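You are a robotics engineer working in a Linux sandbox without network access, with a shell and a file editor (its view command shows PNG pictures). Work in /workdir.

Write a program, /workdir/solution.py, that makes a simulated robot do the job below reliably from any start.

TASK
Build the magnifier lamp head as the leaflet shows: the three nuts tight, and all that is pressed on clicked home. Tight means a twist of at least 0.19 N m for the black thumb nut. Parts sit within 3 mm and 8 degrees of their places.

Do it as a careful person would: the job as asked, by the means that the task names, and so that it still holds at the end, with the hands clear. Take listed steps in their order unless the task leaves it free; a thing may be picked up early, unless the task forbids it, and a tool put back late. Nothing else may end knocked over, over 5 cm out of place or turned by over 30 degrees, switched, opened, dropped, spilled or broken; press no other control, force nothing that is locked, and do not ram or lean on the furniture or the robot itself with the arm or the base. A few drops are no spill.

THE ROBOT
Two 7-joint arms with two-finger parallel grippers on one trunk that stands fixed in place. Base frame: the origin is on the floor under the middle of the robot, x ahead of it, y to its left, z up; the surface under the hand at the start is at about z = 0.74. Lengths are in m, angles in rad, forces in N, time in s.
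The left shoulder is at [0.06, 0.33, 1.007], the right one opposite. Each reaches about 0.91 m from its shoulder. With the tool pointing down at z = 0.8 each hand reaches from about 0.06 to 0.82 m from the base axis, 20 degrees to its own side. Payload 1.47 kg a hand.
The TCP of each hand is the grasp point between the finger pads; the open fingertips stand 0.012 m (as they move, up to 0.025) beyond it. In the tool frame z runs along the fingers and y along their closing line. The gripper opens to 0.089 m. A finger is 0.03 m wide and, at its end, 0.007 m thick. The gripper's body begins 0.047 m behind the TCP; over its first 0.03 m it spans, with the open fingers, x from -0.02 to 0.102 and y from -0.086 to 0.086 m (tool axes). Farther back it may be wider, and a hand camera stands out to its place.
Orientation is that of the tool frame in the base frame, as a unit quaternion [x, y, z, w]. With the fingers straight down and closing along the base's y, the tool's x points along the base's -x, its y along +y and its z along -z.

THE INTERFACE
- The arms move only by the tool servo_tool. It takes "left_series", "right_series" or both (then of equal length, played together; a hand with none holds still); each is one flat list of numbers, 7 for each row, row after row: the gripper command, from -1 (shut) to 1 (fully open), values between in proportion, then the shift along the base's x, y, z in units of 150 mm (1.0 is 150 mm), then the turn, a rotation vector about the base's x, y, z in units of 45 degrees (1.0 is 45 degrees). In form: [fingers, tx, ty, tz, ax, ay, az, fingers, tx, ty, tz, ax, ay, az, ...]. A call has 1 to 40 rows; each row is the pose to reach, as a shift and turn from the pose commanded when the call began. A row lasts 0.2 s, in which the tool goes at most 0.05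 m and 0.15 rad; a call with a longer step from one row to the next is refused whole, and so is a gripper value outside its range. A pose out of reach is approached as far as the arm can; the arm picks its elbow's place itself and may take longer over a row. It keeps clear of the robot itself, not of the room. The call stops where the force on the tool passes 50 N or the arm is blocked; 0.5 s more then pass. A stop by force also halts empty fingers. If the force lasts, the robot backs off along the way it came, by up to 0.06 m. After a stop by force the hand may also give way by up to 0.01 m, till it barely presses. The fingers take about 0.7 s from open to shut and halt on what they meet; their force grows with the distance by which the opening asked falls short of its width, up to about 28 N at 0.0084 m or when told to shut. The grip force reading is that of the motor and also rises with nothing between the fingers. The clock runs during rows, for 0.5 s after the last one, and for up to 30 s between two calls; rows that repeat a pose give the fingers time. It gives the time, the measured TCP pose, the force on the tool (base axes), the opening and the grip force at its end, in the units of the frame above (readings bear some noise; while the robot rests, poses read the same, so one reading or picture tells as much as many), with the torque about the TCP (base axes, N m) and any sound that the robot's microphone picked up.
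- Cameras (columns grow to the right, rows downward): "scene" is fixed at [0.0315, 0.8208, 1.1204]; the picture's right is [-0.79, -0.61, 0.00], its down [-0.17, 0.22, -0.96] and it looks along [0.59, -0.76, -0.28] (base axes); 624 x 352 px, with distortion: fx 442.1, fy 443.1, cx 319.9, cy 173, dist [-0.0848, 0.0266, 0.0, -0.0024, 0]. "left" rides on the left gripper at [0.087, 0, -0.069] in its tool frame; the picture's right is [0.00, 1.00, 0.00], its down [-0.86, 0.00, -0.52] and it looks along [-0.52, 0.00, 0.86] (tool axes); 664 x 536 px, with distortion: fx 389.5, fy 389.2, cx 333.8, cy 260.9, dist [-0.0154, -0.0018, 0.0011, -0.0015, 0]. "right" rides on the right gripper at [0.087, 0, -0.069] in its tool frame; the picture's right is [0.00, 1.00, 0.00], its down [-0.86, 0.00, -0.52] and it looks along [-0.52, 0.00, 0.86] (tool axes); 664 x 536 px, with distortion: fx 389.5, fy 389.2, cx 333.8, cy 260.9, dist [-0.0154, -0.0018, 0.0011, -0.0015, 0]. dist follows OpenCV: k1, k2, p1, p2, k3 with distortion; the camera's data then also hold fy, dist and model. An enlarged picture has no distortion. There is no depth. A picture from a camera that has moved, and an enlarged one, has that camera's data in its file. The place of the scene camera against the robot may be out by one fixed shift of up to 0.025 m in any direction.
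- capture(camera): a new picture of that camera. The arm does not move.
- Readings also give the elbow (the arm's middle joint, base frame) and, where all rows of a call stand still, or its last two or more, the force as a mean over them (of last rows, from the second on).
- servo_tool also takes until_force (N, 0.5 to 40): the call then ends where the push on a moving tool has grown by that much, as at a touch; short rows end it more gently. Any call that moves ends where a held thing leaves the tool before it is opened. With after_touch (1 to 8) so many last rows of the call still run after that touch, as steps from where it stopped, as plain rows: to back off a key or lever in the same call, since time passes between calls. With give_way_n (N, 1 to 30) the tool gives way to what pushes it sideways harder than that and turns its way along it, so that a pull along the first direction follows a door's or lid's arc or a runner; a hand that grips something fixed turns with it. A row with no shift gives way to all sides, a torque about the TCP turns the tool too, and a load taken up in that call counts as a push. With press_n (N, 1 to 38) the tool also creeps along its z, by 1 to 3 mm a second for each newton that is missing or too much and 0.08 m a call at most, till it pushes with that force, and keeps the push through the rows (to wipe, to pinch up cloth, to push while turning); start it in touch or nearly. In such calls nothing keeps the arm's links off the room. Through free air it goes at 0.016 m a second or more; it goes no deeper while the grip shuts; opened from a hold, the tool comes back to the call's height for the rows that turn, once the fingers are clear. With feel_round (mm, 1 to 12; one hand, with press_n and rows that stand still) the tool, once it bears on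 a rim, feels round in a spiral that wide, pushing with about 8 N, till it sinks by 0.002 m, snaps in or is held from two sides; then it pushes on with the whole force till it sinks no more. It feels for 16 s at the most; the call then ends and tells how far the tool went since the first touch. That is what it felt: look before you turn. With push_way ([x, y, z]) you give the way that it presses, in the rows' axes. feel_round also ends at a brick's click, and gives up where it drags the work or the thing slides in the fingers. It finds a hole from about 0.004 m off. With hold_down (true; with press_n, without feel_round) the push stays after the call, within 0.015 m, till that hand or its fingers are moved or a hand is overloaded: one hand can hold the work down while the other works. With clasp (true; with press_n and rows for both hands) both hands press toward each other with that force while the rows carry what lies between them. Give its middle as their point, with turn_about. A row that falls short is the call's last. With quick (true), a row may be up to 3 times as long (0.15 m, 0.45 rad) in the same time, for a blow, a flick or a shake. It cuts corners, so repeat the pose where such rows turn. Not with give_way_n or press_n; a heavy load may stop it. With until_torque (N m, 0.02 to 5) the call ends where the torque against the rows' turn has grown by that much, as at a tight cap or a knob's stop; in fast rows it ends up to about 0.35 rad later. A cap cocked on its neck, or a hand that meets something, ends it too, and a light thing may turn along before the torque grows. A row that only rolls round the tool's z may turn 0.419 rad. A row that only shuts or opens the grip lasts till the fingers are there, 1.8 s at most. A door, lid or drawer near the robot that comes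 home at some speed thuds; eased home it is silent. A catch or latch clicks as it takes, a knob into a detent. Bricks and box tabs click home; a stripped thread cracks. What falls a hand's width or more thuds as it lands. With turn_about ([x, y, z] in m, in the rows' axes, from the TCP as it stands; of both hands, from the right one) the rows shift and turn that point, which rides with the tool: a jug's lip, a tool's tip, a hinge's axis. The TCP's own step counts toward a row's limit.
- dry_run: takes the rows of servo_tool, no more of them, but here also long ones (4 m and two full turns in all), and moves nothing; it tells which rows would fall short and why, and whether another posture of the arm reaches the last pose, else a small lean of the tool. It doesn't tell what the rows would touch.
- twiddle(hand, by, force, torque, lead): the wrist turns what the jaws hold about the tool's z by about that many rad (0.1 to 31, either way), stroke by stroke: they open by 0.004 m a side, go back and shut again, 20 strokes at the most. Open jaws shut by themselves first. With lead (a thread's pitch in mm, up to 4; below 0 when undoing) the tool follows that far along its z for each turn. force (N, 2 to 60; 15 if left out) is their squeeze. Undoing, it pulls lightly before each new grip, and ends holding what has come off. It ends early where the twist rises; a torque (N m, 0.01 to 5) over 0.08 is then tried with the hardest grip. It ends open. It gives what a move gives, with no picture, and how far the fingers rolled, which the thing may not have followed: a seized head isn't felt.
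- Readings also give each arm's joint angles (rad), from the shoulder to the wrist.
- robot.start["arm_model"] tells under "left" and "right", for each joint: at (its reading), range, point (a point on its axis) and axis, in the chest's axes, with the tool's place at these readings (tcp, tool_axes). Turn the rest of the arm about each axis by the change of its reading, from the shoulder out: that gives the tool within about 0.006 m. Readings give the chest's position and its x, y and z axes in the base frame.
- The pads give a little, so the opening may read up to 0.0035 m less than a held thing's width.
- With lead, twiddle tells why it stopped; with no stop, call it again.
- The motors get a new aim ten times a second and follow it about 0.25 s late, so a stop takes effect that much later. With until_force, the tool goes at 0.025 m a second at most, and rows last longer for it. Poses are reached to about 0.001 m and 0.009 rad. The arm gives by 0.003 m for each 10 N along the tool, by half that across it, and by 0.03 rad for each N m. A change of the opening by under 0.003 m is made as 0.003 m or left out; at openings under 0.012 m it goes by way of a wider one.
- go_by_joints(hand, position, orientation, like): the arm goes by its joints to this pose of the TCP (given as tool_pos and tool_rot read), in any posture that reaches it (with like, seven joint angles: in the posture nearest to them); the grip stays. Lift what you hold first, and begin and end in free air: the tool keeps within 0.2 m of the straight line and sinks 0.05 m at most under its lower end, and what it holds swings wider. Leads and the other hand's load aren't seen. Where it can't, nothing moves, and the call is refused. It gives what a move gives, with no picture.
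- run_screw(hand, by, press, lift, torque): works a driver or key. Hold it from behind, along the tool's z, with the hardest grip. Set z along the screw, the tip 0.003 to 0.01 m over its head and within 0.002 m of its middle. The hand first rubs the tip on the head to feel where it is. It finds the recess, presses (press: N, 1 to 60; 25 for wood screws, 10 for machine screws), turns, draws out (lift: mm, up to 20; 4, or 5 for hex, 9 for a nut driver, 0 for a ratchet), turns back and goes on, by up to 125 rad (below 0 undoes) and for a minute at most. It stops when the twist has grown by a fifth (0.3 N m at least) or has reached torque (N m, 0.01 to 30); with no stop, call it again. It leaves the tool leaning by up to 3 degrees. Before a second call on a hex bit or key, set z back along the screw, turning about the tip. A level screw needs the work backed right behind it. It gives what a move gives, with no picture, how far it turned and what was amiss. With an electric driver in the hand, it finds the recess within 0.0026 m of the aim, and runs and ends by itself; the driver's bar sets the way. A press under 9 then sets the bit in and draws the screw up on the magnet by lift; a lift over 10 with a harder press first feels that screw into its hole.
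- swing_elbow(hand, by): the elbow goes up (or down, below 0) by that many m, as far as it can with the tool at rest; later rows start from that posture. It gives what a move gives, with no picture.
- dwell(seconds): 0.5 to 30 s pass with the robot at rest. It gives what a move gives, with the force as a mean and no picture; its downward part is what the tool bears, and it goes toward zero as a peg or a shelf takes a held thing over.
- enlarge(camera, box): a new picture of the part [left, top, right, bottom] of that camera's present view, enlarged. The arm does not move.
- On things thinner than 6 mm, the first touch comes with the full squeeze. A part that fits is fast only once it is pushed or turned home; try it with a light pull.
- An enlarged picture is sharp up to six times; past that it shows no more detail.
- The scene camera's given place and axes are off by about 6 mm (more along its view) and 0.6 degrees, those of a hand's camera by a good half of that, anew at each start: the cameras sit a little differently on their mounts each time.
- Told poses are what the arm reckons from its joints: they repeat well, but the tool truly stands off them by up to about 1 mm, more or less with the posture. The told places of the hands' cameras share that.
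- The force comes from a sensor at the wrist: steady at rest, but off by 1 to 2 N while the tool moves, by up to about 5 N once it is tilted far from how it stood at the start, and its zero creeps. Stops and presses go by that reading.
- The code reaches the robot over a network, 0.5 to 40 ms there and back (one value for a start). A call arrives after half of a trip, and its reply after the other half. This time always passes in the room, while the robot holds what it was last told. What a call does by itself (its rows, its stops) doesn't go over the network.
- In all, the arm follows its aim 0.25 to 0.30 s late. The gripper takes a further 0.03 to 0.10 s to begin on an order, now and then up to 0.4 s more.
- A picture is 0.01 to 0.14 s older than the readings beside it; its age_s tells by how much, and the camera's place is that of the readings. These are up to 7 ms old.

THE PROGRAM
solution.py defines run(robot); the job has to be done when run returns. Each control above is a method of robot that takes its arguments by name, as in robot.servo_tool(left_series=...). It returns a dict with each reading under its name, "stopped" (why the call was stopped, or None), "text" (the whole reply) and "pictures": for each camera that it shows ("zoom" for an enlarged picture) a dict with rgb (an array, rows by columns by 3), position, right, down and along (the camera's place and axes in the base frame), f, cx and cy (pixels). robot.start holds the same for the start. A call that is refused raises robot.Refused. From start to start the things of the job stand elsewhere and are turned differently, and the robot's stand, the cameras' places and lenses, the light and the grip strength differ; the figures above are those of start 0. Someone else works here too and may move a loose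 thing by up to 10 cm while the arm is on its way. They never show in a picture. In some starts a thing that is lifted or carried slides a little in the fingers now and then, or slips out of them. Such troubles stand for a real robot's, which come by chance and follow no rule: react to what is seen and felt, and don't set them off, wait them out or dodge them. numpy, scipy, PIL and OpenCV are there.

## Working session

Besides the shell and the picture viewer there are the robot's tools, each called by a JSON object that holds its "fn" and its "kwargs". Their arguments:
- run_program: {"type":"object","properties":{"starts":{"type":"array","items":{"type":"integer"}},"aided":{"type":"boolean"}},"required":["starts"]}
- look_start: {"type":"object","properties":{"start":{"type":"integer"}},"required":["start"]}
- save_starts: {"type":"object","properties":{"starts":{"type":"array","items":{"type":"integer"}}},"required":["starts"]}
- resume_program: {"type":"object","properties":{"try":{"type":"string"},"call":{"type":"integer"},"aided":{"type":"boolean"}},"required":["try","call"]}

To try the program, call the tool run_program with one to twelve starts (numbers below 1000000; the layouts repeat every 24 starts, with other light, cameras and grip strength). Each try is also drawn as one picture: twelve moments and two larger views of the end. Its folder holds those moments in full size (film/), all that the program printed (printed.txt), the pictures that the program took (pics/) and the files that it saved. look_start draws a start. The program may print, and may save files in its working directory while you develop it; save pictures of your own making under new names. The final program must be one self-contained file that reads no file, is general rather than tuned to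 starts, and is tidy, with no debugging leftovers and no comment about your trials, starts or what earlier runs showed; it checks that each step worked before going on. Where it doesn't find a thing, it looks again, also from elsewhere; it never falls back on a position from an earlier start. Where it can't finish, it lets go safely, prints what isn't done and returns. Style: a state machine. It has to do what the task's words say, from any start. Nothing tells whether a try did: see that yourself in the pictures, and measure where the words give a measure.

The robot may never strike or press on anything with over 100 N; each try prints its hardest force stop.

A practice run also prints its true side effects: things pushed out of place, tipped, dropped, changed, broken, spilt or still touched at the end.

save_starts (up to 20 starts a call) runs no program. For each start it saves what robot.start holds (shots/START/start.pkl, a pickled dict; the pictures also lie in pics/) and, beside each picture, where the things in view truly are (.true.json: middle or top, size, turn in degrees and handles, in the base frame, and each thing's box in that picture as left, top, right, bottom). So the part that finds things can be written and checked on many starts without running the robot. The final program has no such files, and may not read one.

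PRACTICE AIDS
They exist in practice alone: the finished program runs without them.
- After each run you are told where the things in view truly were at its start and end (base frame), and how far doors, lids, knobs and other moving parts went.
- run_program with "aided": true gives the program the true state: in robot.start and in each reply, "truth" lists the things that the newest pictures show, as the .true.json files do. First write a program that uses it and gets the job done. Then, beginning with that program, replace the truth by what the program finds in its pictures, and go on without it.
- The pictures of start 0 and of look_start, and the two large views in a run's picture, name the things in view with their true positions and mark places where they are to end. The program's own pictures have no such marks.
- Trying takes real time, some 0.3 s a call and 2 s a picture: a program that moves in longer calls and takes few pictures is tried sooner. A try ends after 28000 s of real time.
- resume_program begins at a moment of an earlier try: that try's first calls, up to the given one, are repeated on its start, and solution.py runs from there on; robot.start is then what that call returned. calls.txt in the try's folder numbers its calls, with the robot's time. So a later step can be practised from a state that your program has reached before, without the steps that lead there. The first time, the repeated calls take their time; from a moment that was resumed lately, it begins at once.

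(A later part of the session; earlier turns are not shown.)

```bash
cd /workdir; cat src/b_parts.py; sed -n 640,675p runs/043_start43/log.txt | cut -c1-220
```

```text
# ---------------------------------------------------------------------------------------------
# The parts, in mm.  Each stands on its own origin; the housing's neck points along its x.
# ---------------------------------------------------------------------------------------------

STUDS = [60 * heading(angle * DEG)[:2] for angle in (0, 120, 240)]
SOCKETS = [84 * heading(angle * DEG)[:2] for angle in (30, 150, 270, 330, 90, 210)]
DRIVER_BAY, FUSE_BAY, HOOD_SEAT = (131.3, 0), (163.2, 0), (143.4, 0)

HOUSING = Shape(
    [Tube(38.8, 101.1, 0, 8), Tube(97.8, 101.1, 0, 27.9), Tube(46.6, 49, 0, 19.8),
     Block((98, -29, 0), (183, 29, 7.8)), Block((183, -14, 0), (207, 14, 20)),
     *walls(DRIVER_BAY, 13.5, 16.5, 2.4, 14), *walls(FUSE_BAY, 5.4, 9.4, 2.4, 14),
     *(Tube(0, 2.3, 0, 17, (x, y)) for x in (112.1, 174.7) for y in (-18.4, 18.4)),
     *(Tube(9.4, 11.9, 0, 14.5, at) for at in SOCKETS),
     *(Tube(0, 5.9, 0, 28.6, at) for at in STUDS), *(Tube(0, 3, 0, 46, at) for at in STUDS)],
    [circle(101.1, 27.9, count=90), circle(97.8, 27.9, count=90), circle(97.8, 8, count=45),
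     circle(38.8, 7.8, count=30), circle(49, 19.9, count=30),
     *(circle(r, z, at, count) for at in SOCKETS
       for r, z, count in ((11.9, 14.5, 12), (11.9, 8, 16), (9.4, 8, 16), (3.1, 8.1, 10))),
     *(segment((102, y, 7), (183, y, 7), 14) for y in (-28.9, 28.9)),
     *(rectangle(x + wall, y + wall, z, at, 6) for wall, z in ((0, 8), (2.4, 8), (2.4, 14))
       for x, y, at in ((13.5, 16.5, DRIVER_BAY), (5.4, 9.4, FUSE_BAY)))])
HOODED_HOUSING = Shape(HOUSING.solids, [HOUSING.edges, rectangle(37.4, 24.5, 34.6, HOOD_SEAT, 16)])


@dataclass(frozen=True)
class Paint:
    """A colour: hue and its spread in degrees, and ranges of saturation and of brightness.

    A brightness of 1 is that of the picture as a whole.
    """
    hue: float = 0.0
    spread: float = 181.0
    saturation: tuple = (0.0, 1.0)
    brightness: tuple = (0.0, np.inf)


BLACK = Paint(saturation=(0, 0.3), brightness=(0, 0.6))
PALE = Paint(saturation=(0, 0.25), brightness=(0.7, np.inf))
MAT_BLUE = Paint(213, 20, (0.25, 1))
MAT_RGB = np.array([76.0, 96.0, 121.0])


@dataclass
class Hold:
    """Where two fingers can take a part: between contacts that lie a width apart along an axis.

    Below the height floor the part itself is in their way.
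    """
    axis: np.ndarray
    width: float
    contacts: np.ndarray
    floor: float = -np.inf


@dataclass(frozen=True)
class Round:
    """The body of a part that is taken across its diameter or by its ends."""
    radius: float
    bottom: float
    top: float

    def holds(self, up):
        line = np.linspace(self.bottom, self.top, 12)[:, None] * UP * MM
        angles = range(0, 180, 15) if abs(up[2]) > 0.99 else (90, 70, 110)
        spins = azimuth(up) + np.multiply(angles, DEG)
        end = circle(0.4 * self.radius, self.top / 2, count=12)[:, :3]
        return [*(Hold(heading(spin), 2 * self.radius * MM, line) for spin in spins),
                Hold(UP, self.top * MM, end)]

    def reach(self, corner):
        """The middle between the fingers when the tool's x points along the part's x."""
        return 2 * self.radius * MM, np.array([corner[0], 0, corner[1]]) * MM


@dataclass(frozen=True)
class Box:
    """The body of a part that is taken by two opposite faces."""
    size: tuple

    def holds(self, up):
        size = np.multiply(self.size, MM)
        grid = np.array(list(itertools.product(np.linspace(-0.4, 0.4, 5), repeat=3))) * size
        return [Hold(axis, size[i], grid[grid[:, i] == 0] + UP * size / 2)
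                for i, axis in enumerate(np.eye(3))]

    def reach(self, corner):
        return self.size[1] * MM, np.array([corner[0], 0, corner[1]]) * MM


@dataclass(frozen=True)
class Ring:
    """The wall of a part that is pinched: the pads touch it as if it were this thick."""
    radius: float
    thickness: float
    bottom: float
    top: float

    def holds(self, up):
        patch = np.array([(self.radius, y, z) for y in (-12, 0, 12)
                          for z in np.linspace(self.bottom, self.top, 6)]) * MM
        return [Hold(heading(spin), self.thickness * MM, level(yaw=spin) @ patch, self.bottom * MM)
                for spin in np.arange(24) * 15 * DEG]

    def reach(self, corner):
        return self.thickness * MM, np.array([corner[0], self.radius, corner[1]]) * MM


class Fixing(enum.Enum):
    LAID = enum.auto()
    SCREWED = enum.auto()
    PRESSED = enum.auto()
    PRESSED_BY_BOTH = enum.auto()


@dataclass(frozen=True, eq=False)
class Kind:
    """A kind of part.

    symmetry: how many turns about its z look and fit alike; 0 for a round part.
    grips: ways to hold it while it is put in, as the tool's pitch in degrees and the x and z
    of the fingertips' low corner on the part.
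    straddle: the opening of the fingers while they press on its top.
    """
    name: str
    shape: Shape
    paint: Paint
    body: object
    symmetry: int
    grips: tuple
    fixing: Fixing
    straddle: float = 0.0
    letting_go: float = 6 * MM

    @property
    def small(self):
        return self.shape.radius < 0.03

    @property
    def stacked(self):
        """Whether it is one of the rings that lie loose on each other until the nuts hold them."""
        return self.fixing is Fixing.LAID


def bulb(name, paint):
    shape = Shape([Tube(0, 9, 0, 18.1)], [circle(6, 18.1, count=24)],
                  lathed((7.8, 0), (9, 1.2), (9, 17.05), (7.95, 18.1), (3, 18.5)))
    grips = (0, -10.5, 9), (0, -21.5, 9), (10, -21, 8), (20, -15, 8)
    return Kind(name, shape, paint, Round(9, 1.2, 17.5), 0, grips, Fixing.PRESSED)


CUSHION = Kind(
    "cushion ring",
    Shape([Tube(39.4, 45.1, 0, 9)], [circle(39.4, 9), circle(39.4, 0)],
          lathed((43.8, 0), (45.08, 1.3), (45.08, 8), (44.1, 9))),
    BLACK, Ring(40.5, 7.6, 0, 9), 0, ((0, -16, 3.3),), Fixing.LAID)
LENS = Kind(
    "magnifier lens",
    Shape([Tube(40.3, 45.07, 0, 15), Tube(0, 45, 0, 4)], [circle(40.3, 15), circle(45.07, 15)],
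          lathed((45.07, 1.5), (45.07, 15))),
    PALE, Ring(41, 6.7, 4, 15), 0, ((0, -16, 8),), Fixing.LAID)
CLAMP = Kind(
    "clamp ring",
    Shape([Tube(40.35, 44.05, 0, 12.5), Tube(40.35, 48.8, 0, 2.4),
           *(Tube(3.55, 9.35, 0, 2.4, at) for at in STUDS)],
          [circle(40.35, 12.5), circle(44.05, 12.5), circle(40.35, 0),
           *(circle(3.55, 2.4, at, 16) for at in STUDS),
           *(circle(9.35, 2.4, at, 12, (angle - 80, angle + 80))
             for at, angle in zip(STUDS, (0, 120, 240)))]),
    Paint(178, 16, (0.35, 1)), Ring(40.6, 5.6, 2.4, 12.5), 3, ((0, -16, 5),), Fixing.LAID)
NUT = Kind(
    "thumb nut",
    Shape([Tube(0, 12.33, 4.1, 14), Tube(0, 7.33, 0, 4.2)],
          [circle(3.23, 14, count=12), circle(7.33, 0, count=16), circle(12.33, 14, count=24),
           circle(12.33, 4.1, count=24)],
          lathed((7.33, 0), (12.33, 4.1), (12.33, 14))),
    BLACK, Round(12.2, 4.1, 14), 0, ((0, -16, 7),), Fixing.SCREWED)
YELLOW_BULB = bulb("yellow bulb unit", Paint(49, 11, (0.35, 1)))
PURPLE_BULB = bulb("purple bulb unit", Paint(265, 22, (0.2, 1)))
FUSE = Kind(
    "fuse",
    Shape([Block((-5.05, -9, 0), (5.05, 9, 19))],
          [circle(1.5, 19, (0, y), 10) for y in (-5, 5)], rounded_box(10.1, 18, 19, 1.2)),
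    Paint(-6, 17, (0.3, 1)), Box((10.1, 18, 19)), 2,
    ((0, -16, 10), (15, -9, 9.5), (25, -8, 9), (35, -7, 8.5)), Fixing.PRESSED)
DRIVER = Kind(
    "lamp driver",
    Shape([Block((-13.05, -16, 0), (13.05, 16, 21.2))],
          [segment((-8, y + side, 21.2), (8, y + side, 21.2), 4)
           for y in (-9, -3, 3, 9) for side in (-1.1, 1.1)], rounded_box(26.1, 32, 21.2, 1.4)),
    Paint(123, 27, (0.22, 1)), Box((26.1, 32, 21.2)), 2,
    ((0, -16, 11), (15, -11, 9), (25, -10, 8.5)), Fixing.PRESSED)
HOOD = Kind(
    "neck hood",
    Shape([Block((-37.4, -24.5, 0), (37.4, 24.5, 26)), Tube(0, 2.4, 0, 36.4)],
          [rectangle(37.4, 24.5, 26, count=12), rectangle(37.4, 24.5, 0, count=8)]),
    PALE, Box((74.8, 49, 26)), 2, ((0, -16, 12), (15, -14, 9), (25, -12, 7), (35, -10, 6)),
    Fixing.PRESSED, straddle=18 * MM)
KNOB = Kind(
    "dimmer knob",
    Shape([Tube(0, 9, 0, 15.4), Tube(0, 10.64, 0, 13.8)],
          [circle(9, 15.4, count=12), circle(10.64, 13.8, count=24), circle(2.6, 0, count=16)],
          lathed((10.9, 0), (10.64, 13.8), (9, 15.4))),
    Paint(22, 8, (0.6, 1)), Round(10.7, 0.5, 14), 0,
    ((0, -16, 5), (15, -9, 3), (25, -7, 2.5), (35, -6, 2)), Fixing.PRESSED)
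DIFFUSER = Kind(
    "diffuser ring",
    Shape([Tube(76, 79, 6, 19), Tube(76, 105, 6, 9), Tube(102, 105, 0, 9)],
          [circle(76, 19, count=72), circle(76, 6, count=72)],
          lathed((105, 0), (105, 7.8), (104, 9))),
    PALE, Ring(76.8, 4.2, 9, 19), 0, ((0, -16, 11.5),), Fixing.PRESSED_BY_BOTH)


@dataclass(frozen=True, eq=False)
class Seat:
    """A part's place in the housing.

    Its foot first meets something at the height mouth, has surely gone in below the height
    entered, and ends at the height home.
    """
    kind: Kind
    at: tuple
    mouth: float
    entered: float
    home: float

    @property
    def clear_at(self):
        """The height down to which the fingers have to be able to bring it."""
        return self.home if self.kind.fixing is Fixing.PRESSED else self.entered

    def pose(self, height=None):
        return Pose(np.array([*self.at, self.home if height is None else height]) * MM)


LEAFLET = [Seat(CUSHION, (0, 0), 19.8, 18, 8), Seat(LENS, (0, 0), 19.8, 18.6, 17),
           Seat(CLAMP, (0, 0), 46, 36, 32), *(Seat(NUT, at, 46, 43, 34.8) for at in STUDS),
           *(Seat(YELLOW_BULB, at, 16, 14.7, 8) for at in SOCKETS[:3]),
           *(Seat(PURPLE_BULB, at, 16, 14.7, 8) for at in SOCKETS[3:]),
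           Seat(FUSE, FUSE_BAY, 14, 11.5, 8), Seat(DRIVER, DRIVER_BAY, 14, 11.5, 8),
           Seat(HOOD, HOOD_SEAT, 30, 15, 8.6), Seat(KNOB, HOOD_SEAT, 44.4, 42, 36),
           Seat(DIFFUSER, (0, 0), 28, 26, 22)]
KINDS = list(dict.fromkeys(seat.kind for seat in LEAFLET))
 2482.1    swing left [-0.0999, 0.3291, 1.258] 45 None
 2495.6   recognise dimmer knob [243, 244, 245] (array([ 669. , -119.9,  758.4]), 0.4, np.float64(-4.0)) was [ 669.9 -120.2  755. ] TRUE [ 669. -121.  758.] T0 y-90.0 0.9s
 2495.6 DECIDE dimmer knob #2012 r tw 97/115 elbow 1.17 [-0.2  0.7 -0.6]
 2495.6 PLAN_GRASP dimmer knob #2012 r tw 97/115 elbow 1.17 [-0.2  0.7 -0.6]
 2495.6   plan right merit 4.77 w 21 pick [ 669.  -119.9  780.6] pitch 0 twist -23 spin 0.0 rest None 1.5s
 2495.6 PICK dimmer knob #2013 r tw 97/115 elbow 1.17 [-0.2  0.7 -0.6]
 2506.7   fit pick [246] 79/84 moved [-0.2 -0.3 -0. ] [-0. -0.  0.] at [ 668.8 -120.1  758.4]
 2523.2 ALIGN dimmer knob #2033 r tw -31/-23 elbow 1.19 [ 0.1  0.3 -0.3]
 2525.6   fit refit [247] 223/237 moved [-1.2  1.6  0.1] [-0. -0.  0.] at [503.1 -43.7 750.5]
 2529.4   fit see_hold [248] 80/82 moved [-0.2  0.   0.3] [-0.   0.5  0. ] 0.0s TRUE [647. -47. 810.] T0 y-86.0 seen [646.1 -45.5 810. ]
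 2529.4   fit refit [249] 47/48 moved [-0.1  0.2 -0.4] [ 0.   0.  -0.1] at [503.  -43.5 750.1]
 2529.4 INSERT dimmer knob #2041 r tw -35/-27 elbow 1.18 [ 0.2  0.3 -0.3]
 2531.7    #2044 r {'until_force': 3} [646.9 -45.2 818.3] F [0.3, -1.1, 0.0] Tz 0.0 gap 0.0218 stopped in row 9 (right hand): TOUCHe now lies on the row's 
 2535.0   touch 3 [647.  -45.2 818.6] [ 0.3 -1.2 -0.3] height 37.8
 2535.0    #2046 r {'press_n': 9} [646.9 -45.3 818.1] F [-0.6, -1.4, 9.2] Tz 0.01 gap 0.0218 
 2536.3    #2047 r {'press_n': 17} [646.7 -45.5 818. ] F [0.0, -1.3, 17.0] Tz 0.01 gap 0.0218 
 2540.0   pushed (9, 17) [647.1 -45.5 818.5] [ 0.4 -0.8  3.2] False height 37.7
 2540.0    #2051 r {'press_n': 24} [646.9 -45.7 817.9] F [-0.7, -0.8, 21.4] Tz 0.0 gap 0.0218 
 2541.3    #2052 r {'press_n': 31} [644.2 -46.  808.4] F [4.3, 2.0, 21.7] Tz 0.0 gap 0.0207 heard: snap
 2542.7    #2053 r {'press_n': 31} [644.2 -46.  808.3] F [6.1, 2.7, 28.5] Tz 0.01 gap 0.0207 
 2546.3   pushed (24, 31) [644.6 -45.8 808.6] [1.2 0.8 4.9] True height 27.8
 2546.3    #2057 r {} [644.5 -45.9 808.5] F [0.3, -0.9, -0.1] Tz 0.01 gap 0.0274 heard: pop
 2547.9 TICK_OFF dimmer knob #2057 r tw -36/-27 elbow 1.17 [ 0.2  0.3 -0.3]
 2550.2   DONE dimmer knob [646.4 -45.4 793.8] TRUE [647. -47. 795.] T0 y-73.0
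 2550.2 CHOOSE diffuser ring #2060 r tw -34/-27 elbow 1.19 [ 0.2  0.3 -0.2]
 2550.2 INSPECT diffuser ring #2060 r tw -34/-27 elbow 1.19 [ 0.2  0.3 -0.2]
 2564.1   fit recognise [251, 252, 253] 442/520 moved [ 0.  -0.2 -0.4] [ 0.1  0.4 -0.8] at [596.6 218.9 758.9]
 2564.1   recognise diffuser ring [251, 252, 253] (array([596.6, 218.9, 758.9]), 0.2, np.float64(-3.8)) was [596.6 219.1 759.3] TRUE none 0.1s
 2564.1 DECIDE diffuser ring #2071 l tw -103/-114 elbow 1.26 [-0.4  0.6 -0.3]
 2564.1 PLAN_GRASP diffuser ring #2071 l tw -103/-114 elbow 1.26 [-0.4  0.6 -0.3]
 2564.1   plan left merit 4.91 w 4 pick [562.7 287.9 785.4] pitch 0 twist 31 spin -30 rest None 0.4s
 2564.1 PICK diffuser ring #2072 l tw -103/-114 elbow 1.26 [-0.4  0.6 -0.3]
 2572.3   fit pick [254] 80/84 moved [ 0.3 -0.3  0.1] [-0.1  0.1 -0.3] at [596.8 218.7 759. ]
 2586.7 ALIGN diffuser ring #2089 l tw 34/31 elbow 1.28 [-0.2  0.3 -0.1]
 2589.7   fit refit [255] 73/84 moved [ 1.6 -1.6 -0.1] [-0.  -0.  -0.1] at [504.6 -45.1 750. ]
 2593.7   fit see_hold [256] 39/46 moved [-0.5  0.2  0.1] [ 0.4  0.7 -0. ] 0.0s TRUE none seen [503.6 -44.9 795.6]
```

```bash
cd /workdir; for d in runs/04[23]*; do echo "== $d"; awk '/INSERT dimmer knob/{f=1} /CHOOSE diffuser/{f=0} f' $d/log.txt | grep -E "press_n|pushed|DONE|heard|PRESS" | cut -c1-150; done | head -230
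```

```text
== runs/042_start26
 2576.9    #2072 l {'press_n': 9} [739.7  63.  818.9] F [0.8, -1.8, 6.7] Tz 0.12 gap 0.0208 
 2578.3    #2073 l {'press_n': 17} [739.5  63.2 818.5] F [-0.1, -1.3, 15.4] Tz 0.12 gap 0.0208 
 2581.8   pushed (9, 17) [739.9  63.  818.6] [ 0.1 -1.3  4.4] False height 37.0
 2581.8    #2077 l {'press_n': 24} [739.7  62.8 817.4] F [0.9, -1.5, 18.8] Tz 0.11 gap 0.0208 heard: snap
 2585.4   pushed (24, 31) [740.6  62.6 817.3] [-0.7  0.2  5.4] True height 35.8
 2588.9   DONE dimmer knob [746.   57.1 794.1] TRUE [746.  57. 794.] T0 y-80.0
== runs/042_start27
 2437.3    #1934 l {'press_n': 9} [747.1 156.6 818.8] F [-1.2, 0.5, 8.9] Tz 0.0 gap 0.0219 
 2438.7    #1935 l {'press_n': 17} [746.7 156.7 818.6] F [-0.8, 0.4, 16.5] Tz -0.02 gap 0.0219 
 2442.5   pushed (9, 17) [747.2 156.6 818.4] [-1.8  0.8  4.3] False height 37.0
 2442.5    #1939 l {'press_n': 24} [746.5 156.7 818.5] F [0.3, -0.1, 20.1] Tz -0.01 gap 0.0219 
 2443.8    #1940 l {'press_n': 31} [745.5 156.8 813.3] F [4.7, -0.5, 23.6] Tz 0.01 gap 0.0219 heard: snap
 2447.6   pushed (24, 31) [746.1 156.7 812.8] [0.2 0.5 6.1] True height 31.4
 2451.3   DONE dimmer knob [747.2 156.4 794. ] TRUE [747. 157. 794.] T0 y-108.0
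== runs/042_start28
 2418.5    #1962 l {'press_n': 9} [746.5 109.5 819.3] F [-0.6, -1.1, 8.1] Tz 0.05 gap 0.0215 
 2419.8    #1963 l {'press_n': 17} [745.9 109.7 818.5] F [0.5, -0.9, 14.6] Tz 0.05 gap 0.0215 heard: snap
 2423.4   pushed (9, 17) [746.3 109.5 818. ] [-0.3 -0.8  3.5] True height 36.7
 2424.1   pushed (24, 31) [746.3 109.5 818. ] [ 1.  -1.3  2.6] True height 36.7
 2427.3   DONE dimmer knob [746.7 109.4 793.7] TRUE [746. 109. 794.] T0 y13.0
== runs/042_start29
 2507.9    #2004 l {'press_n': 9} [746.9 158.4 820. ] F [-2.2, 0.1, 8.8] Tz 0.04 gap 0.0213 
 2509.3    #2005 l {'press_n': 17} [746.3 158.5 818.9] F [-1.1, -0.4, 15.8] Tz 0.04 gap 0.0213 heard: snap
 2512.9   pushed (9, 17) [746.7 158.4 818.3] [-0.7 -0.2  3.5] True height 36.2
 2514.5   pushed (24, 31) [746.7 158.4 818.3] [ 1.5 -0.9  1.8] True height 36.2
 2517.6   DONE dimmer knob [746.3 158.  793.8] TRUE [746. 159. 794.] T0 y-86.0
== runs/042_start30
 2689.3    #2094 r {'press_n': 9} [743.4   4.6 820. ] F [3.6, 0.6, 4.6] Tz 0.04 gap 0.0216 
 2690.7    #2095 r {'press_n': 17} [743.3   4.6 819.8] F [1.7, -1.1, 14.9] Tz 0.08 gap 0.0216 
 2694.4   pushed (9, 17) [744.4   4.9 819.7] [ 1.4 -0.2  4.3] False height 37.1
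 2694.4    #2099 r {'press_n': 24} [743.8   4.7 819.5] F [2.2, -0.1, 19.1] Tz 0.08 gap 0.0216 
 2695.8    #2100 r {'press_n': 31} [742.3   4.1 813.6] F [5.9, 2.2, 23.1] Tz 0.05 gap 0.0212 heard: snap
 2699.6   pushed (24, 31) [743.    4.5 813.4] [-1.1 -1.6  8. ] True height 30.9
 2703.2   DONE dimmer knob [746.4   6.4 793.8] TRUE [746.   6. 794.] T0 y-80.0
== runs/042_start31
 2656.8    #2127 l {'press_n': 9} [742.1 110.4 819.4] F [-0.8, 0.0, 7.8] Tz 0.04 gap 0.0216 
 2658.1    #2128 l {'press_n': 17} [741.5 110.1 818.3] F [-0.6, 0.1, 15.3] Tz 0.0 gap 0.0216 heard: snap
 2661.8   pushed (9, 17) [742.  109.9 817.9] [-0.4 -0.1  4.7] True height 35.9
 2663.3   pushed (24, 31) [742.1 109.8 818. ] [ 0.7 -0.5  2.4] True height 35.9
 2666.6   DONE dimmer knob [748.8 108.1 794.1] TRUE [748. 108. 794.] T0 y-165.0
== runs/042_start32
 2633.5    #2129 l {'press_n': 9} [739.9  53.2 819.4] F [-0.5, 2.2, 8.9] Tz -0.2 gap 0.0216 
 2634.9    #2130 l {'press_n': 17} [739.3  53.1 818.2] F [2.2, 1.1, 14.3] Tz -0.17 gap 0.0216 heard: snap
 2638.6   pushed (9, 17) [739.8  53.  817.4] [0.5 0.6 3.5] True height 36.1
 2639.3   pushed (24, 31) [739.9  53.  817.1] [-0.8  0.1  3. ] True height 35.7
 2643.0   DONE dimmer knob [747.3  54.8 794.1] TRUE [747.  55. 794.] T0 y-86.0
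== runs/042_start33
== runs/042_start34
 2849.1    #2322 l {'press_n': 9} [736.3  60.2 818.9] F [1.9, -0.3, 7.7] Tz 0.05 gap 0.0221 
 2850.4    #2323 l {'press_n': 17} [736.1  60.3 818.9] F [2.9, -0.4, 14.9] Tz 0.03 gap 0.0221 
 2854.0   pushed (9, 17) [737.   60.  819.5] [-1.1  1.1  4.8] False height 37.1
 2854.0    #2327 l {'press_n': 24} [736.   60.2 818.5] F [1.8, 0.0, 19.5] Tz 0.04 gap 0.0221 
 2855.3    #2328 l {'press_n': 31} [735.1  60.3 812.9] F [5.2, -2.3, 23.8] Tz 0.02 gap 0.0221 heard: snap
 2858.9   pushed (24, 31) [735.9  59.9 813.3] [-1.5  0.3  6.3] True height 30.9
 2862.6   DONE dimmer knob [743.8  60.1 793.8] TRUE [744.  60. 794.] T0 y-84.0
== runs/042_start35
== runs/042_start36
 2584.6    #2070 r {'press_n': 9} [646.9 -44.1 816.9] F [2.8, -0.8, 7.7] Tz 0.02 gap 0.022 
 2586.0    #2071 r {'press_n': 17} [646.7 -44.2 816.8] F [2.1, -1.6, 16.5] Tz 0.02 gap 0.022 
 2589.6   pushed (9, 17) [647.3 -44.7 817.1] [ 1.9 -0.4  3.2] False height 37.8
 2589.6    #2075 r {'press_n': 24} [646.9 -44.6 816.7] F [1.1, -1.6, 22.8] Tz 0.02 gap 0.022 
 2590.9    #2076 r {'press_n': 31} [645.8 -44.9 811.8] F [6.0, 1.5, 23.6] Tz 0.05 gap 0.022 heard: snap
 2594.6   pushed (24, 31) [646.2 -44.8 811.9] [1.5 0.5 3.7] True height 32.6
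 2597.8   DONE dimmer knob [647.3 -44.2 793.4] TRUE [647. -45. 794.] T0 y-78.0
== runs/042_start37
 2484.0    #1997 r {'press_n': 9} [746.3 -44.4 818.1] F [0.4, -0.9, 7.7] Tz 0.03 gap 0.0208 
 2485.3    #1998 r {'press_n': 17} [745.9 -44.5 818. ] F [1.7, -0.4, 15.3] Tz 0.03 gap 0.0208 
 2489.0   pushed (9, 17) [746.6 -44.4 818. ] [ 0.3 -0.5  4.2] False height 37.3
 2489.0    #2002 r {'press_n': 24} [746.1 -44.7 817.8] F [0.9, 0.0, 20.4] Tz 0.03 gap 0.0208 
 2490.3    #2003 r {'press_n': 31} [745.2 -45.1 812.6] F [6.1, 1.1, 23.2] Tz 0.02 gap 0.0208 heard: snap
 2494.0   pushed (24, 31) [746.1 -44.9 812.3] [ 1.2 -0.3  5.7] True height 31.6
 2497.9   DONE dimmer knob [747.4 -44.2 793.7] TRUE [747. -44. 794.] T0 y173.0
== runs/043_start33
 2936.4    #2302 r {'press_n': 9} [758.4  -8.8 818.6] F [-2.3, -1.2, 8.8] Tz -0.05 gap 0.0218 
 2937.8    #2303 r {'press_n': 17} [757.9  -8.9 818.5] F [-2.1, -0.8, 16.1] Tz -0.04 gap 0.0218 
 2941.6   pushed (9, 17) [757.7  -9.  818.9] [-0.2 -0.2  4.8] False height 37.6
 2941.6    #2307 r {'press_n': 24} [757.5  -9.2 817.1] F [-1.4, -0.7, 19.1] Tz -0.05 gap 0.0218 heard: snap
 2943.0    #2308 r {'press_n': 24} [757.3  -9.3 816.9] F [0.2, 0.0, 23.0] Tz -0.07 gap 0.0218 
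 2946.8   pushed (24, 31) [757.9  -9.  817. ] [0.2 0.3 8. ] True height 35.7
 2950.5   DONE dimmer knob [764.4  -5.2 793.5] TRUE [764.  -5. 794.] T0 y-89.0
== runs/043_start35
 2711.2    #2186 r {'press_n': 9} [767.4 -21.3 817.1] F [0.7, -0.4, 7.7] Tz 0.02 gap 0.022 
 2712.5    #2187 r {'press_n': 17} [767.1 -21.3 817.1] F [0.4, -0.3, 15.1] Tz 0.0 gap 0.022 
 2716.1   pushed (9, 17) [767.8 -21.3 819.4] [-1.  -1.1  5.4] False height 37.0
 2716.1    #2191 r {'press_n': 24} [767.4 -21.8 817. ] F [0.4, -0.3, 19.5] Tz 0.01 gap 0.022 
 2717.4    #2192 r {'press_n': 31} [766.4 -22.1 813.4] F [3.7, 1.2, 25.0] Tz 0.03 gap 0.022 heard: snap
 2718.7    #2193 r {'press_n': 31} [765.8 -22.4 810.7] F [1.7, 0.5, 1.3] Tz -0.02 gap 0.022 stopped in row 4 (right hand): the arm was blocked; the co
 2720.6   pushed (24, 31) [765.8 -22.4 813.1] [1.7 0.5 1.3] True height 30.9
 2723.7   DONE dimmer knob [769.5 -20.1 793.8] TRUE [769. -19. 794.] T0 y9.0
== runs/043_start38
 2498.3    #2019 l {'press_n': 9} [739.4  54.8 819.9] F [0.6, 0.5, 7.8] Tz -0.05 gap 0.0216 
 2499.6    #2020 l {'press_n': 17} [739.1  55.  819.7] F [0.9, 0.4, 15.2] Tz -0.04 gap 0.0216 
 2503.1   pushed (9, 17) [740.   54.8 819.8] [-1.   0.8  4.4] False height 37.5
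 2503.1    #2024 l {'press_n': 24} [738.8  54.9 818.6] F [0.6, 0.6, 19.0] Tz -0.03 gap 0.0216 heard: snap
 2504.5    #2025 l {'press_n': 24} [738.5  55.  818.4] F [2.1, -0.6, 23.3] Tz -0.04 gap 0.0216 
 2508.0   pushed (24, 31) [739.1  54.7 818.3] [0.5 0.1 5.8] True height 36.0
 2512.1   DONE dimmer knob [746.5  56.5 793.9] TRUE [747.  57. 794.] T0 y-88.0
== runs/043_start39
 2658.8    #2136 r {'press_n': 9} [648.8 -43.8 818.1] F [0.2, -0.2, 8.6] Tz 0.02 gap 0.0213 
 2660.1    #2137 r {'press_n': 17} [648.5 -43.9 818. ] F [1.2, 0.1, 16.1] Tz 0.03 gap 0.0213 
 2663.7   pushed (9, 17) [648.8 -43.7 817.7] [0.8 0.1 3. ] False height 37.4
 2663.7    #2141 r {'press_n': 24} [648.5 -43.9 817.8] F [0.5, 0.0, 21.1] Tz 0.02 gap 0.0213 
 2665.1    #2142 r {'press_n': 31} [647.3 -44.2 812.2] F [3.1, 0.8, 25.6] Tz 0.04 gap 0.0207 heard: snap
 2666.4    #2143 r {'press_n': 31} [647.1 -44.3 811.7] F [3.6, 0.9, 30.4] Tz 0.02 gap 0.0207 
 2670.1   pushed (24, 31) [647.7 -44.  811.3] [2.2 0.5 4.8] True height 31.0
 2674.4   DONE dimmer knob [648.4 -43.8 793.6] TRUE [648. -44. 794.] T0 y-94.0
== runs/043_start40
 2689.7    #2206 r {'press_n': 9} [545.3 -46.6 819.8] F [-1.8, -2.9, 10.7] Tz 0.04 gap 0.0218 
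 2691.0    #2207 r {'press_n': 17} [544.8 -46.7 819.8] F [-0.7, -1.6, 17.9] Tz 0.04 gap 0.0218 
 2694.7   pushed (9, 17) [544.7 -47.1 819.8] [0.3 0.4 3. ] False height 37.4
 2694.7    #2211 r {'press_n': 24} [544.7 -47.2 818.7] F [0.5, -0.2, 20.7] Tz 0.01 gap 0.0211 
 2696.0    #2212 r {'press_n': 31} [543.8 -47.7 814.8] F [1.9, -0.1, 28.2] Tz 0.04 gap 0.0208 heard: snap
 2697.4    #2213 r {'press_n': 31} [543.6 -47.8 814.6] F [3.6, 0.5, 31.0] Tz 0.06 gap 0.0208 
 2701.1   pushed (24, 31) [544.3 -47.5 814.5] [1.4 1.  3.6] True height 32.1
 2704.6   DONE dimmer knob [547.2 -45.2 793.8] TRUE [547. -46. 794.] T0 y-6.0
== runs/043_start41
 2488.3    #2040 r {'press_n': 9} [648.4 -44.3 818. ] F [-1.2, 0.4, 8.9] Tz -0.01 gap 0.0212 
 2489.6    #2041 r {'press_n': 17} [647.5 -44.4 817.1] F [-0.8, 0.2, 15.6] Tz 0.02 gap 0.0212 heard: snap
 2491.0    #2042 r {'press_n': 17} [647.4 -44.4 817. ] F [0.2, 1.0, 17.1] Tz 0.02 gap 0.0212 
 2494.5   pushed (9, 17) [647.7 -44.2 816.3] [-0.8  0.3  3. ] True height 36.2
 2497.6   DONE dimmer knob [648.4 -44.9 793.6] TRUE [648. -45. 794.] T0 y-79.0
== runs/043_start42
 2624.1    #2134 l {'press_n': 9} [742.5  57.8 819.4] F [0.4, 0.2, 6.8] Tz -0.01 gap 0.022 
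 2625.4    #2135 l {'press_n': 17} [742.1  57.6 818. ] F [3.2, -0.4, 14.1] Tz 0.0 gap 0.022 heard: snap
 2626.7    #2136 l {'press_n': 17} [742.1  57.6 818. ] F [2.0, 0.1, 16.5] Tz -0.02 gap 0.022 
 2630.3   pushed (9, 17) [742.6  57.4 817.9] [-0.6  0.7  5.3] True height 35.7
 2634.0   DONE dimmer knob [746.7  57.2 794. ] TRUE [746.  58. 794.] T0 y-90.0
== runs/043_start43
 2535.0    #2046 r {'press_n': 9} [646.9 -45.3 818.1] F [-0.6, -1.4, 9.2] Tz 0.01 gap 0.0218 
 2536.3    #2047 r {'press_n': 17} [646.7 -45.5 818. ] F [0.0, -1.3, 17.0] Tz 0.01 gap 0.0218 
 2540.0   pushed (9, 17) [647.1 -45.5 818.5] [ 0.4 -0.8  3.2] False height 37.7
 2540.0    #2051 r {'press_n': 24} [646.9 -45.7 817.9] F [-0.7, -0.8, 21.4] Tz 0.0 gap 0.0218 
 2541.3    #2052 r {'press_n': 31} [644.2 -46.  808.4] F [4.3, 2.0, 21.7] Tz 0.0 gap 0.0207 heard: snap
 2542.7    #2053 r {'press_n': 31} [644.2 -46.  808.3] F [6.1, 2.7, 28.5] Tz 0.01 gap 0.0207 
 2546.3   pushed (24, 31) [644.6 -45.8 808.6] [1.2 0.8 4.9] True height 27.8
 2546.3    #2057 r {} [644.5 -45.9 808.5] F [0.3, -0.9, -0.1] Tz 0.01 gap 0.0274 heard: pop
 2550.2   DONE dimmer knob [646.4 -45.4 793.8] TRUE [647. -47. 795.] T0 y-73.0
== runs/043_start48
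 2499.6    #2042 l {'press_n': 9} [741.   63.9 818.5] F [-2.2, 0.4, 9.3] Tz 0.06 gap 0.0213 
 2500.9    #2043 l {'press_n': 17} [740.5  64.4 818.4] F [-0.1, -1.0, 16.2] Tz 0.06 gap 0.0213 
 2504.5   pushed (9, 17) [741.   64.  819.2] [-1.3 -0.1  4.4] False height 37.8
 2504.5    #2047 l {'press_n': 24} [740.3  64.2 818.2] F [-1.1, -0.5, 20.9] Tz 0.06 gap 0.0213 
 2505.8    #2048 l {'press_n': 31} [739.5  64.7 814.2] F [4.0, -1.9, 25.5] Tz 0.08 gap 0.0208 heard: snap
 2507.2    #2049 l {'press_n': 31} [739.3  64.7 813.8] F [4.0, -1.6, 30.1] Tz 0.06 gap 0.0208 
 2510.7   pushed (24, 31) [740.3  64.4 814.6] [-0.6  0.   7.8] True height 33.3
 2514.3   DONE dimmer knob [745.8  59.  793.2] TRUE [746.  59. 794.] T0 y-82.0
== runs/043_start49
 3263.6    #2587 l {'press_n': 9} [740.8  56.5 819.2] F [-0.1, -0.4, 8.5] Tz -0.06 gap 0.0216 
 3265.0    #2588 l {'press_n': 17} [740.6  56.5 818.9] F [-0.7, 0.4, 16.1] Tz -0.05 gap 0.0216 
 3268.6   pushed (9, 17) [741.1  56.3 818.9] [-1.6  0.3  5.2] False height 37.7
 3268.6    #2592 l {'press_n': 24} [740.2  56.  818.1] F [0.1, -0.3, 19.4] Tz -0.03 gap 0.0212 
 3269.9    #2593 l {'press_n': 31} [739.2  56.3 813.9] F [3.3, -1.3, 26.3] Tz -0.06 gap 0.0212 heard: snap
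 3271.2    #2594 l {'press_n': 31} [739.   56.4 813.6] F [4.5, -2.4, 29.8] Tz -0.06 gap 0.0212 
 3274.8   pushed (24, 31) [739.8  56.2 813.3] [ 0.5 -0.5  7.4] True height 32.1
 3278.5   DONE dimmer knob [747.7  58.  793.6] TRUE [747.  58. 794.] T0 y-92.0
== runs/043_start57
 2659.6    #2141 r {'press_n': 9} [757.6 -11.6 818.6] F [0.8, -0.5, 7.0] Tz 0.08 gap 0.0216 
 2661.0    #2142 r {'press_n': 17} [757.1 -11.8 818.3] F [2.0, 0.5, 14.6] Tz 0.06 gap 0.0216 
 2664.7   pushed (9, 17) [758.1 -11.5 818.5] [ 0.8 -0.1  4.8] False height 37.3
 2664.7    #2146 r {'press_n': 24} [757.2 -11.7 817.5] F [1.0, 0.0, 18.8] Tz 0.08 gap 0.0216 heard: snap
 2666.1    #2147 r {'press_n': 24} [757.  -11.8 817.3] F [3.5, 1.0, 22.3] Tz 0.05 gap 0.0216 
 2669.7   pushed (24, 31) [757.9 -11.4 817.2] [-1.6 -1.1  7.8] True height 36.1
 2673.3   DONE dimmer knob [764.8  -7.6 793.6] TRUE [764.  -8. 794.] T0 y-89.0
== runs/043_start59
 2696.1    #2112 r {'press_n': 9} [767.1 -22.1 819.5] F [1.3, 0.2, 7.1] Tz 0.07 gap 0.0221 
 2697.4    #2113 r {'press_n': 17} [766.9 -22.3 819.3] F [1.6, -0.6, 15.8] Tz 0.1 gap 0.0221 
 2701.2   pushed (9, 17) [768.1 -21.8 819.1] [-0.7 -0.7  4.9] False height 37.4
 2701.2    #2117 r {'press_n': 24} [767.4 -22.  819.3] F [-0.7, -0.3, 20.3] Tz 0.07 gap 0.0221 
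 2702.6    #2118 r {'press_n': 31} [765.7 -22.6 813.5] F [3.6, 0.7, 24.6] Tz 0.07 gap 0.0221 
 2706.4   pushed (24, 31) [766.8 -22.5 813.6] [-0.7 -0.7  7.7] False height 31.9
 2720.0 PRESS dimmer knob #2133 r tw -112/-116 elbow 1.11 [ 0.5 -0.2  0.2]
 2731.9    #2142 r {'press_n': 15} [774.7 -18.4 831.2] F [0.2, -0.8, 13.2] Tz 0.06 gap 0.0 
 2733.3    #2143 r {'press_n': 24} [773.9 -18.6 830.8] F [1.6, -0.2, 22.1] Tz 0.06 gap 0.0 
 2734.7    #2144 r {'press_n': 31} [773.7 -18.9 830.5] F [0.0, -1.1, 1.3] Tz 0.06 gap 0.0 heard: snap | stopped in row 4 (right hand): the arm was blo
 2736.6    #2145 r {'press_n': 31} [773.  -18.9 830. ] F [0.8, -0.4, 20.0] Tz 0.06 gap 0.0 
 2740.4   pushed (15, 24, 31, 38) [773.7 -18.9 830. ] [-1.2 -0.8  6.4] True 
 2743.6   DONE dimmer knob [770.6 -20.2 793.6] TRUE [770. -20. 794.] T0 y9.0
```

```bash
cd /workdir; cat src/f_plans.py
```

```text
# ---------------------------------------------------------------------------------------------
# The choice of grasps
# ---------------------------------------------------------------------------------------------

SPINS = np.arange(24) * 15 * DEG
PICK_PITCHES = np.array([-10, -5, 0, 5, 12, 22, 35, 48]) * DEG
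PITCH_RANGE = -12 * DEG, 72 * DEG
TOPPLE_LIMIT = 24 * DEG
NUT_WIDTH = 24 * MM
RIM_OPENING = 16 * MM
STROKE = 64 * DEG
TOOL_BODY = Shape([Block((-20, -50, -77), (20, 50, -47)), Block((-32, -50, -120), (35, 50, -77)),
                   Block((60, -25, -95), (105, 25, -47)), Block((-57, -25, -120), (-31, 25, -78)),
                   *(Tube(0, 48, z - 30, z) for z in range(-120, -300, -30))])


@functools.lru_cache(maxsize=None)
def tool_points(*gaps):
    """Points all over the tool, with its fingers at each of these openings."""
    return np.concatenate([TOOL_BODY.skin(16 * MM),
                           *(block.skin(max(4 * MM, (block.high - block.low).min() / 2))
                             for gap in gaps for block in fingers(gap).solids)])


def fingertips(width, play):
    """Points round the ends of the fingers while they close on this width."""
    return np.array([(x * MM, side * (gap / 2 + out * MM), tip_length(gap) - back * MM)
                     for side in (1, -1) for gap, out in ((width, 0), (width + play, 7))
                     for x in range(-16, 17, 8) for back in (0, 12)])


def tool_at(corner, pitch, gap):
    """The tool's pose with the low corner of its fingertips at this point."""
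    R = attitude(0.0, pitch)
    return Pose(corner - R @ (-16 * MM, 0, tip_length(gap)), R)


@dataclass
class Plan:
    """How an arm takes a thing, and what then.

    It goes to its seat with this spin, or else is set down where the finishers can take it.
    """
    arm: Arm
    thing: Thing
    grasp: Pose
    width: float
    opening: float
    merit: float
    spin: float = None
    release_pitch: float = 0.0
    finishers: list = None

    @property
    def pick(self):
        """The tool's pose at the thing; it leans a little where the arm is too short otherwise."""
        tool = self.thing.pose @ self.grasp
        lean = np.clip((7 * MM - self.arm.slack(tool)) / WRIST_BEHIND, 0, 5 * DEG)
        if self.thing.kind.small or not lean:
            return tool
        tip = tool @ (UP * tip_length(self.width))
        R = turn(np.cross(heading(azimuth(self.arm.wrist(tool))), UP) * lean)
        return Pose(tip + R @ (tool.p - tip), R @ tool.R)


def shortlist(plans):
    """The best few plans of each arm, best first."""
    tried = collections.Counter()
    for plan in sorted(plans, key=lambda plan: -plan.merit):
        tried[plan.arm] += 1
        if tried[plan.arm] <= 6:
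            yield plan


class Planner:
    def __init__(self, bench, arms):
        self.bench, self.arms = bench, arms
        self.balked = set()

    def rate(self, arm, tool, gaps, but=None, least=1 * MM):
        """From 0 to 2 for a pose in reach and clear of things, else minus infinity."""
        comfort = arm.comfort(tool)
        if comfort < 0:
            return -np.inf
        twists = arm.twist_at(tool) + DEG * np.array([-30, 0, 30])
        if tool.R[2, 2] > -0.75 and self.bench.wrist_clearance(
                np.array([arm.wrist_joint(tool, twist) for twist in twists])) < 0:
            return -np.inf
        clearance = self.bench.clearance(tool @ tool_points(*gaps), but)
        return comfort + min(clearance / (5 * MM), 1) if clearance >= least else -np.inf

    def at_seat(self, seat, spin, grasp, height):
        return self.bench.housing @ seat.pose(height) @ level(yaw=spin) @ grasp

    def at_nut(self, seat, flip, swing=0.0):
        """The tool's pose round a nut, outward of it so that the fingers swing past the collar."""
        grasp = Pose((10 * MM, 0, tip_length(NUT_WIDTH)), attitude(flip))
        return self.at_seat(seat, azimuth(seat.at) + swing, grasp, seat.home + 6.7)

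    def seatings(self, arm, seat, thing):
        """For each of the kind's grips: its grasp, its width, and its rating at each spin."""
        kind = seat.kind
        for pitch, *corner in kind.grips:
            width, point = kind.body.reach(corner)
            grasp = tool_at(point, pitch * DEG, width)
            spins = SPINS[::12] if kind.symmetry == 2 else SPINS
            ratings = {spin: self.rate(arm, self.at_seat(seat, spin, grasp, seat.clear_at),
                                       (width, width + kind.letting_go), thing) - pitch / 50
                       for spin in spins}
            yield grasp, width, {spin: r for spin, r in ratings.items() if r > -np.inf}

    def to_seat(self, thing, seat, favourite):
        """The best plan that takes an upright thing straight to its seat, if there is one."""
        kind, plans, self.balked = thing.kind, [], set()
        if thing.pose.tilt > (6 if kind.small else 40) * DEG:
            return None
        for arm in self.arms:
            for grasp, width, seatings in self.seatings(arm, seat, thing):
                spins = SPINS[::12] if kind.symmetry == 2 else SPINS
                for spin in spins if seatings else ():
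                    plan = Plan(arm, thing, level(yaw=spin) @ grasp, width, width + 11 * MM, 0.0)
                    pick = plan.pick
                    rating = self.rate(arm, pick, (width, plan.opening), thing, 1.5 * MM)
                    options = [
                        (there - 0.25 * abs(arm.twist_at(pick) - arm.twist_at(
                            self.at_seat(seat, other, grasp, seat.entered))), other - spin)
                        for other, there in seatings.items() if rating > -np.inf
                        if not kind.symmetry or abs(wrap((other - spin) * kind.symmetry)) < 0.01]
                    if options:
                        there, plan.spin = max(options)
                        plan.merit = rating + there + arm.slack(pick) + 0.7 * (arm is favourite)
                        plans.append(plan)
        self.balked = {plan.arm for plan in plans}
        return next((plan for plan in shortlist(plans) if plan.arm.can_reach(
            [plan.pick, self.at_seat(seat, plan.spin, plan.grasp, seat.entered)])), None)

    def loose_grasps(self, thing, play):
        """Families of grasps from which the thing can be set down again.

        Gives for each whether the thing then stands, and its plans without an arm, best first.
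        """
        shape, up = thing.kind.shape, thing.pose.R[2]
        aside, deep = (grid.ravel() * MM for grid in
                       np.meshgrid(np.arange(-17.5, 18, 2.5), np.arange(-4, 14, 1.0)))
        shifts = np.column_stack([aside, 0 * aside, deep])
        bands = 10 * np.round(aside / (7.5 * MM)) + np.round(deep / (6 * MM))
        holds = [hold for hold in thing.kind.body.holds(up) if abs(hold.axis @ up) < 0.4]
        for hold, sign, pitch in itertools.product(holds, (1, -1), PICK_PITCHES):
            y = sign * hold.axis
            down = np.cross(y, np.cross(y, up))
            z = turn(y * pitch) @ down / np.linalg.norm(down)
            tip = UP * tip_length(hold.width)
            R = np.transpose([np.cross(y, z), y, z])
            base = Pose(hold.contacts.mean(axis=0) - R @ tip, R)
            inside = base.inverse() @ hold.contacts - tip - shifts[:, None]
            touching = (abs(inside[..., 0]) < 15 * MM) & (inside[..., 2] < -2 * MM)
            cover = touching.mean(axis=1)
            depth = -(inside[..., 2] * touching).sum(axis=1) / np.maximum(touching.sum(axis=1), 1)
            tips = base @ (fingertips(hold.width, play) + shifts[:, None])
            ends = thing.pose @ tips
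            above = np.minimum(self.bench.above_ground(ends), tips[..., 2] - hold.floor)
            room = np.where(cover > 0.15, above.min(axis=1) - 0.8 * MM, 0)
            if thing.kind.small:
                near = self.bench.room(ends[room > 0].reshape(-1, 3), thing)
                room[room > 0] = np.minimum(room[room > 0], near.reshape(-1, ends.shape[1]).min(1))
            merits = (np.minimum(cover / 0.6, 1) + np.minimum(depth / (12 * MM), 0.5)
                      + np.minimum(room / (7 * MM), 0.3) - abs(aside) / 0.05 - abs(pitch) / 1.75)
            for quarters in (0, 1, -1) if abs(y[2]) < 0.5 else (None,):
                wanted = pitch if quarters is None else wrap(pitch_of(R) - quarters * np.pi / 2)
                release = np.clip(wanted, *PITCH_RANGE)
                upward = attitude(0.0, release)[2]
                foot = (base.inverse() @ shape.points @ upward).min() - shifts @ upward
                lowest = (tool_points(hold.width) @ upward).min()
                usable = np.flatnonzero((room > 1 * MM) & (lowest - foot > 2 * MM))
                if abs(wanted - release) < TOPPLE_LIMIT and len(usable):
                    order = usable[np.argsort(-merits[usable])]
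                    firsts = order[np.sort(np.unique(bands[order], return_index=True)[1])]
                    yield quarters == 0, [
                        Plan(None, thing, base @ Pose(shifts[i]), hold.width, hold.width + play,
                             merits[i] - 2 * abs(wanted - release), release_pitch=release)
                        for i in firsts]

    def feasible(self, arm, family):
        """Those plans of a family that the arm can carry out."""
        for plan in (replace(plan, arm=arm) for plan in family):
            gaps, least = (plan.width, plan.opening), 0.15 * (plan.opening - plan.width)
            plan.merit += self.rate(arm, plan.pick, gaps, plan.thing, least) / 2
            if plan.merit > -np.inf:
                yield plan

    def finishers(self, thing, seat):
        """The arms that can get to the seat with the thing."""
        return [arm for arm in self.arms
                if any(ratings for *_, ratings in self.seatings(arm, seat, thing))]

    def to_rest(self, thing, finishers):
        """The best plan that sets the thing down where and how these arms can take it better."""
        finishers = [arm for arm in finishers if arm not in self.balked] or finishers
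        for play in (10 * MM, 4.5 * MM):
            families = sorted(self.loose_grasps(thing, play), key=lambda pair: -pair[1][0].merit)
            for stands in (True, False):
                plans = []
                for (upright, family), arm in itertools.product(families, self.arms):
                    if upright == stands and len(plans) < 60:
                        plans += itertools.islice(self.feasible(arm, family), 2)
                for plan in shortlist(plans):
                    plan.finishers, pick = finishers, [plan.pick]
                    if plan.arm.can_reach(pick) and next(self.rests(plan, pick), None):
                        return plan
        return None

    def rests(self, plan, before=()):
        """Poses of the tool that set the thing on a free spot within the finishers' reach."""
        arm, thing, shape = plan.arm, plan.thing, plan.thing.kind.shape
        spots, spare = self.bench.free_spots(thing)
        stretch = np.min([np.linalg.norm((spots - other.shoulder)[:, :2], axis=1)
                          for other in plan.finishers], axis=0)
        cost = (np.linalg.norm(spots - thing.middle, axis=1) - 5 * spare
                + 5 * np.maximum(stretch - 0.62, 0) + 5 * np.maximum(0.3 - stretch, 0))
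        twist, asked, choices = arm.twist_at(plan.pick), 0, []
        for index in np.argsort(cost)[:150]:
            if any(apart(spots[index], other) < 0.03 for other in choices):
                continue
            choices.append(spots[index])
            options = []
            for yaw in SPINS:
                tool = Pose(R=attitude(yaw, plan.release_pitch))
                held = tool @ plan.grasp.inverse()
                tool.p = (spots[index] - (held @ shape.middle) * (1, 1, 0)
                          - UP * (held @ shape.points)[:, 2].min())
                outward = heading(azimuth(spots[index] - arm.shoulder))
                rating = self.rate(arm, tool, (plan.width, plan.opening), thing, 4 * MM)
                options.append((rating - 0.15 * abs(arm.twist_at(tool) - twist)
                                + 0.7 * held.R[:, 2] @ outward, yaw, tool))
            for rating, _, tool in sorted(options, reverse=True)[:9:4]:
                if rating > 0.5:
                    if arm.can_reach([*before, tool]):
                        yield tool
                    asked += 1
            if asked > 8:
                return

    def drags(self, thing):
        """Short ways along which the thing can slide, first those toward room and easy reach."""
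        bench, shape, options = self.bench, thing.kind.shape, []
        halo = np.concatenate([circle(shape.radius / MM + out, z, count=16)[:, :3]
                               for out in (0, 6, 12) for z in (-3, 8)]) + thing.middle

        def leeway(drag):
            points = thing.pose @ shape.points + drag
            return min(bench.room(points, thing).min(), bench.above_ground(points).min(), 0)

        least = leeway(0) - 2 * MM
        for angle in SPINS:
            for drag in np.arange(5, 45, 5)[:, None] * MM * heading(angle):
                if leeway(drag) < least or not bench.on_table(thing.middle + drag - (0.01, 0, 0)):
                    break
                stretch = min(apart(thing.middle + drag, arm.shoulder) for arm in self.arms)
                options.append((np.mean(bench.room(halo + drag, thing) > 0) + np.linalg.norm(drag)
                                - 2 * abs(stretch - 0.5), len(options), drag))
        return [drag for *_, drag in sorted(options, reverse=True)]

    def for_nudge(self, thing):
        """An arm, its pose with shut fingertips on the thing's top, and a way to drag it."""
        points = thing.pose @ thing.kind.shape.points
        top = points[points[:, 2] > points[:, 2].max() - 1 * MM].mean(axis=0)
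        options = []
        for arm, twist, x, y in itertools.product(self.arms, SPINS, (0, 8, 15), (0, -6, 6)):
            tool = arm.vantage(top, twist, tip_length(0.0)) @ Pose((x * MM, y * MM, 0))
            rating = self.rate(arm, tool, (0.0,), thing) - x / 20 - abs(y) / 10
            if rating > -np.inf:
                options.append((rating, len(options), arm, tool))
        for drag, (*_, arm, tool) in itertools.product(self.drags(thing)[:40],
                                                       sorted(options, reverse=True)[:20]):
            if all(self.rate(arm, tool.shifted(part * drag), (0.0,), thing) > -np.inf
                   for part in (1, 0.5)) and arm.can_reach([tool]):
                return arm, tool, drag
        raise Trouble(f"no hand can take or move the {thing.kind.name}")

    def for_press(self, thing, seat, arms):
        """An arm, and its pose with the fingertips on the seated part's top."""
        kind, options = seat.kind, []
        top = UP * kind.shape.solids[0].lid()[0, 2]
        for arm, pitch, spin in itertools.product(arms, (0, 12, 24, 36), SPINS):
            corner = top - (0 if pitch else 16 * MM, 0, 0)
            tool = self.at_seat(seat, spin, tool_at(corner, pitch * DEG, kind.straddle), seat.home)
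            rating = self.rate(arm, tool, (kind.straddle,), thing, 2 * MM)
            options.append((rating - pitch / 30 - 0.1 * abs(arm.twist_at(tool) - arm.twist)
                            + 0.5 * (arm is arms[0]), len(options), arm, tool))
        for rating, _, arm, tool in sorted(options, reverse=True)[:8]:
            if rating > -np.inf and arm.can_reach([tool]):
                return arm, tool
        raise Trouble(f"no hand can press the {kind.name} home")

    def slack_over(self, seats, shift):
        """What an upright hand has to spare at the worst of these seats, the housing shifted so."""
        spots = [self.at_nut(seat, 0.0).p if seat.kind is NUT
                 else self.bench.housing @ seat.pose(seat.mouth + 20).p for seat in seats]
        return min((max(arm.slack(Pose(spot + shift, attitude(0.0))) for arm in self.arms)
                    for spot in spots), default=np.inf)

    def at_rim(self, shift):
        """The tool's pose where it pinches the housing's rim to pull it by this shift."""
        corner = np.array([-16, 98.8, 20.5]) * MM
        return level(self.bench.housing.p, azimuth(shift) - np.pi / 2) @ tool_at(corner, 0, 4 * MM)

    def for_drawing_near(self, seats):
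        """An arm and a small shift of the housing that brings these seats into easy reach.

        It leaves room for the fingers at the loose parts, as far as that can be.
        """
        bench, options = self.bench, []
        others = [thing.obstacle() for thing in bench.things if not bench.in_housing(thing.middle)]
        for length, angle in itertools.product(np.arange(4, 44, 2) * MM, SPINS):
            shift = length * heading(angle)
            if self.slack_over(seats, shift) > 12 * MM:
                skin = bench.housing.shifted(shift) @ HOUSING.skin(0.01)
                rooms = [shape.distance(pose.inverse() @ skin).min() for shape, pose in others]
                crowding = sum(max(20 * MM - room, 0) + 3 * max(4 * MM - room, 0) for room in rooms)
                options.append((length + 2 * crowding, angle, shift))
        for *_, shift in sorted(options):
            arm = min(self.arms, key=lambda arm: apart(bench.housing.p + 10 * shift, arm.shoulder))
            if self.rate(arm, self.at_rim(shift), (RIM_OPENING,)) > -np.inf:
                return arm, shift
        raise Trouble("the housing is out of reach")
```

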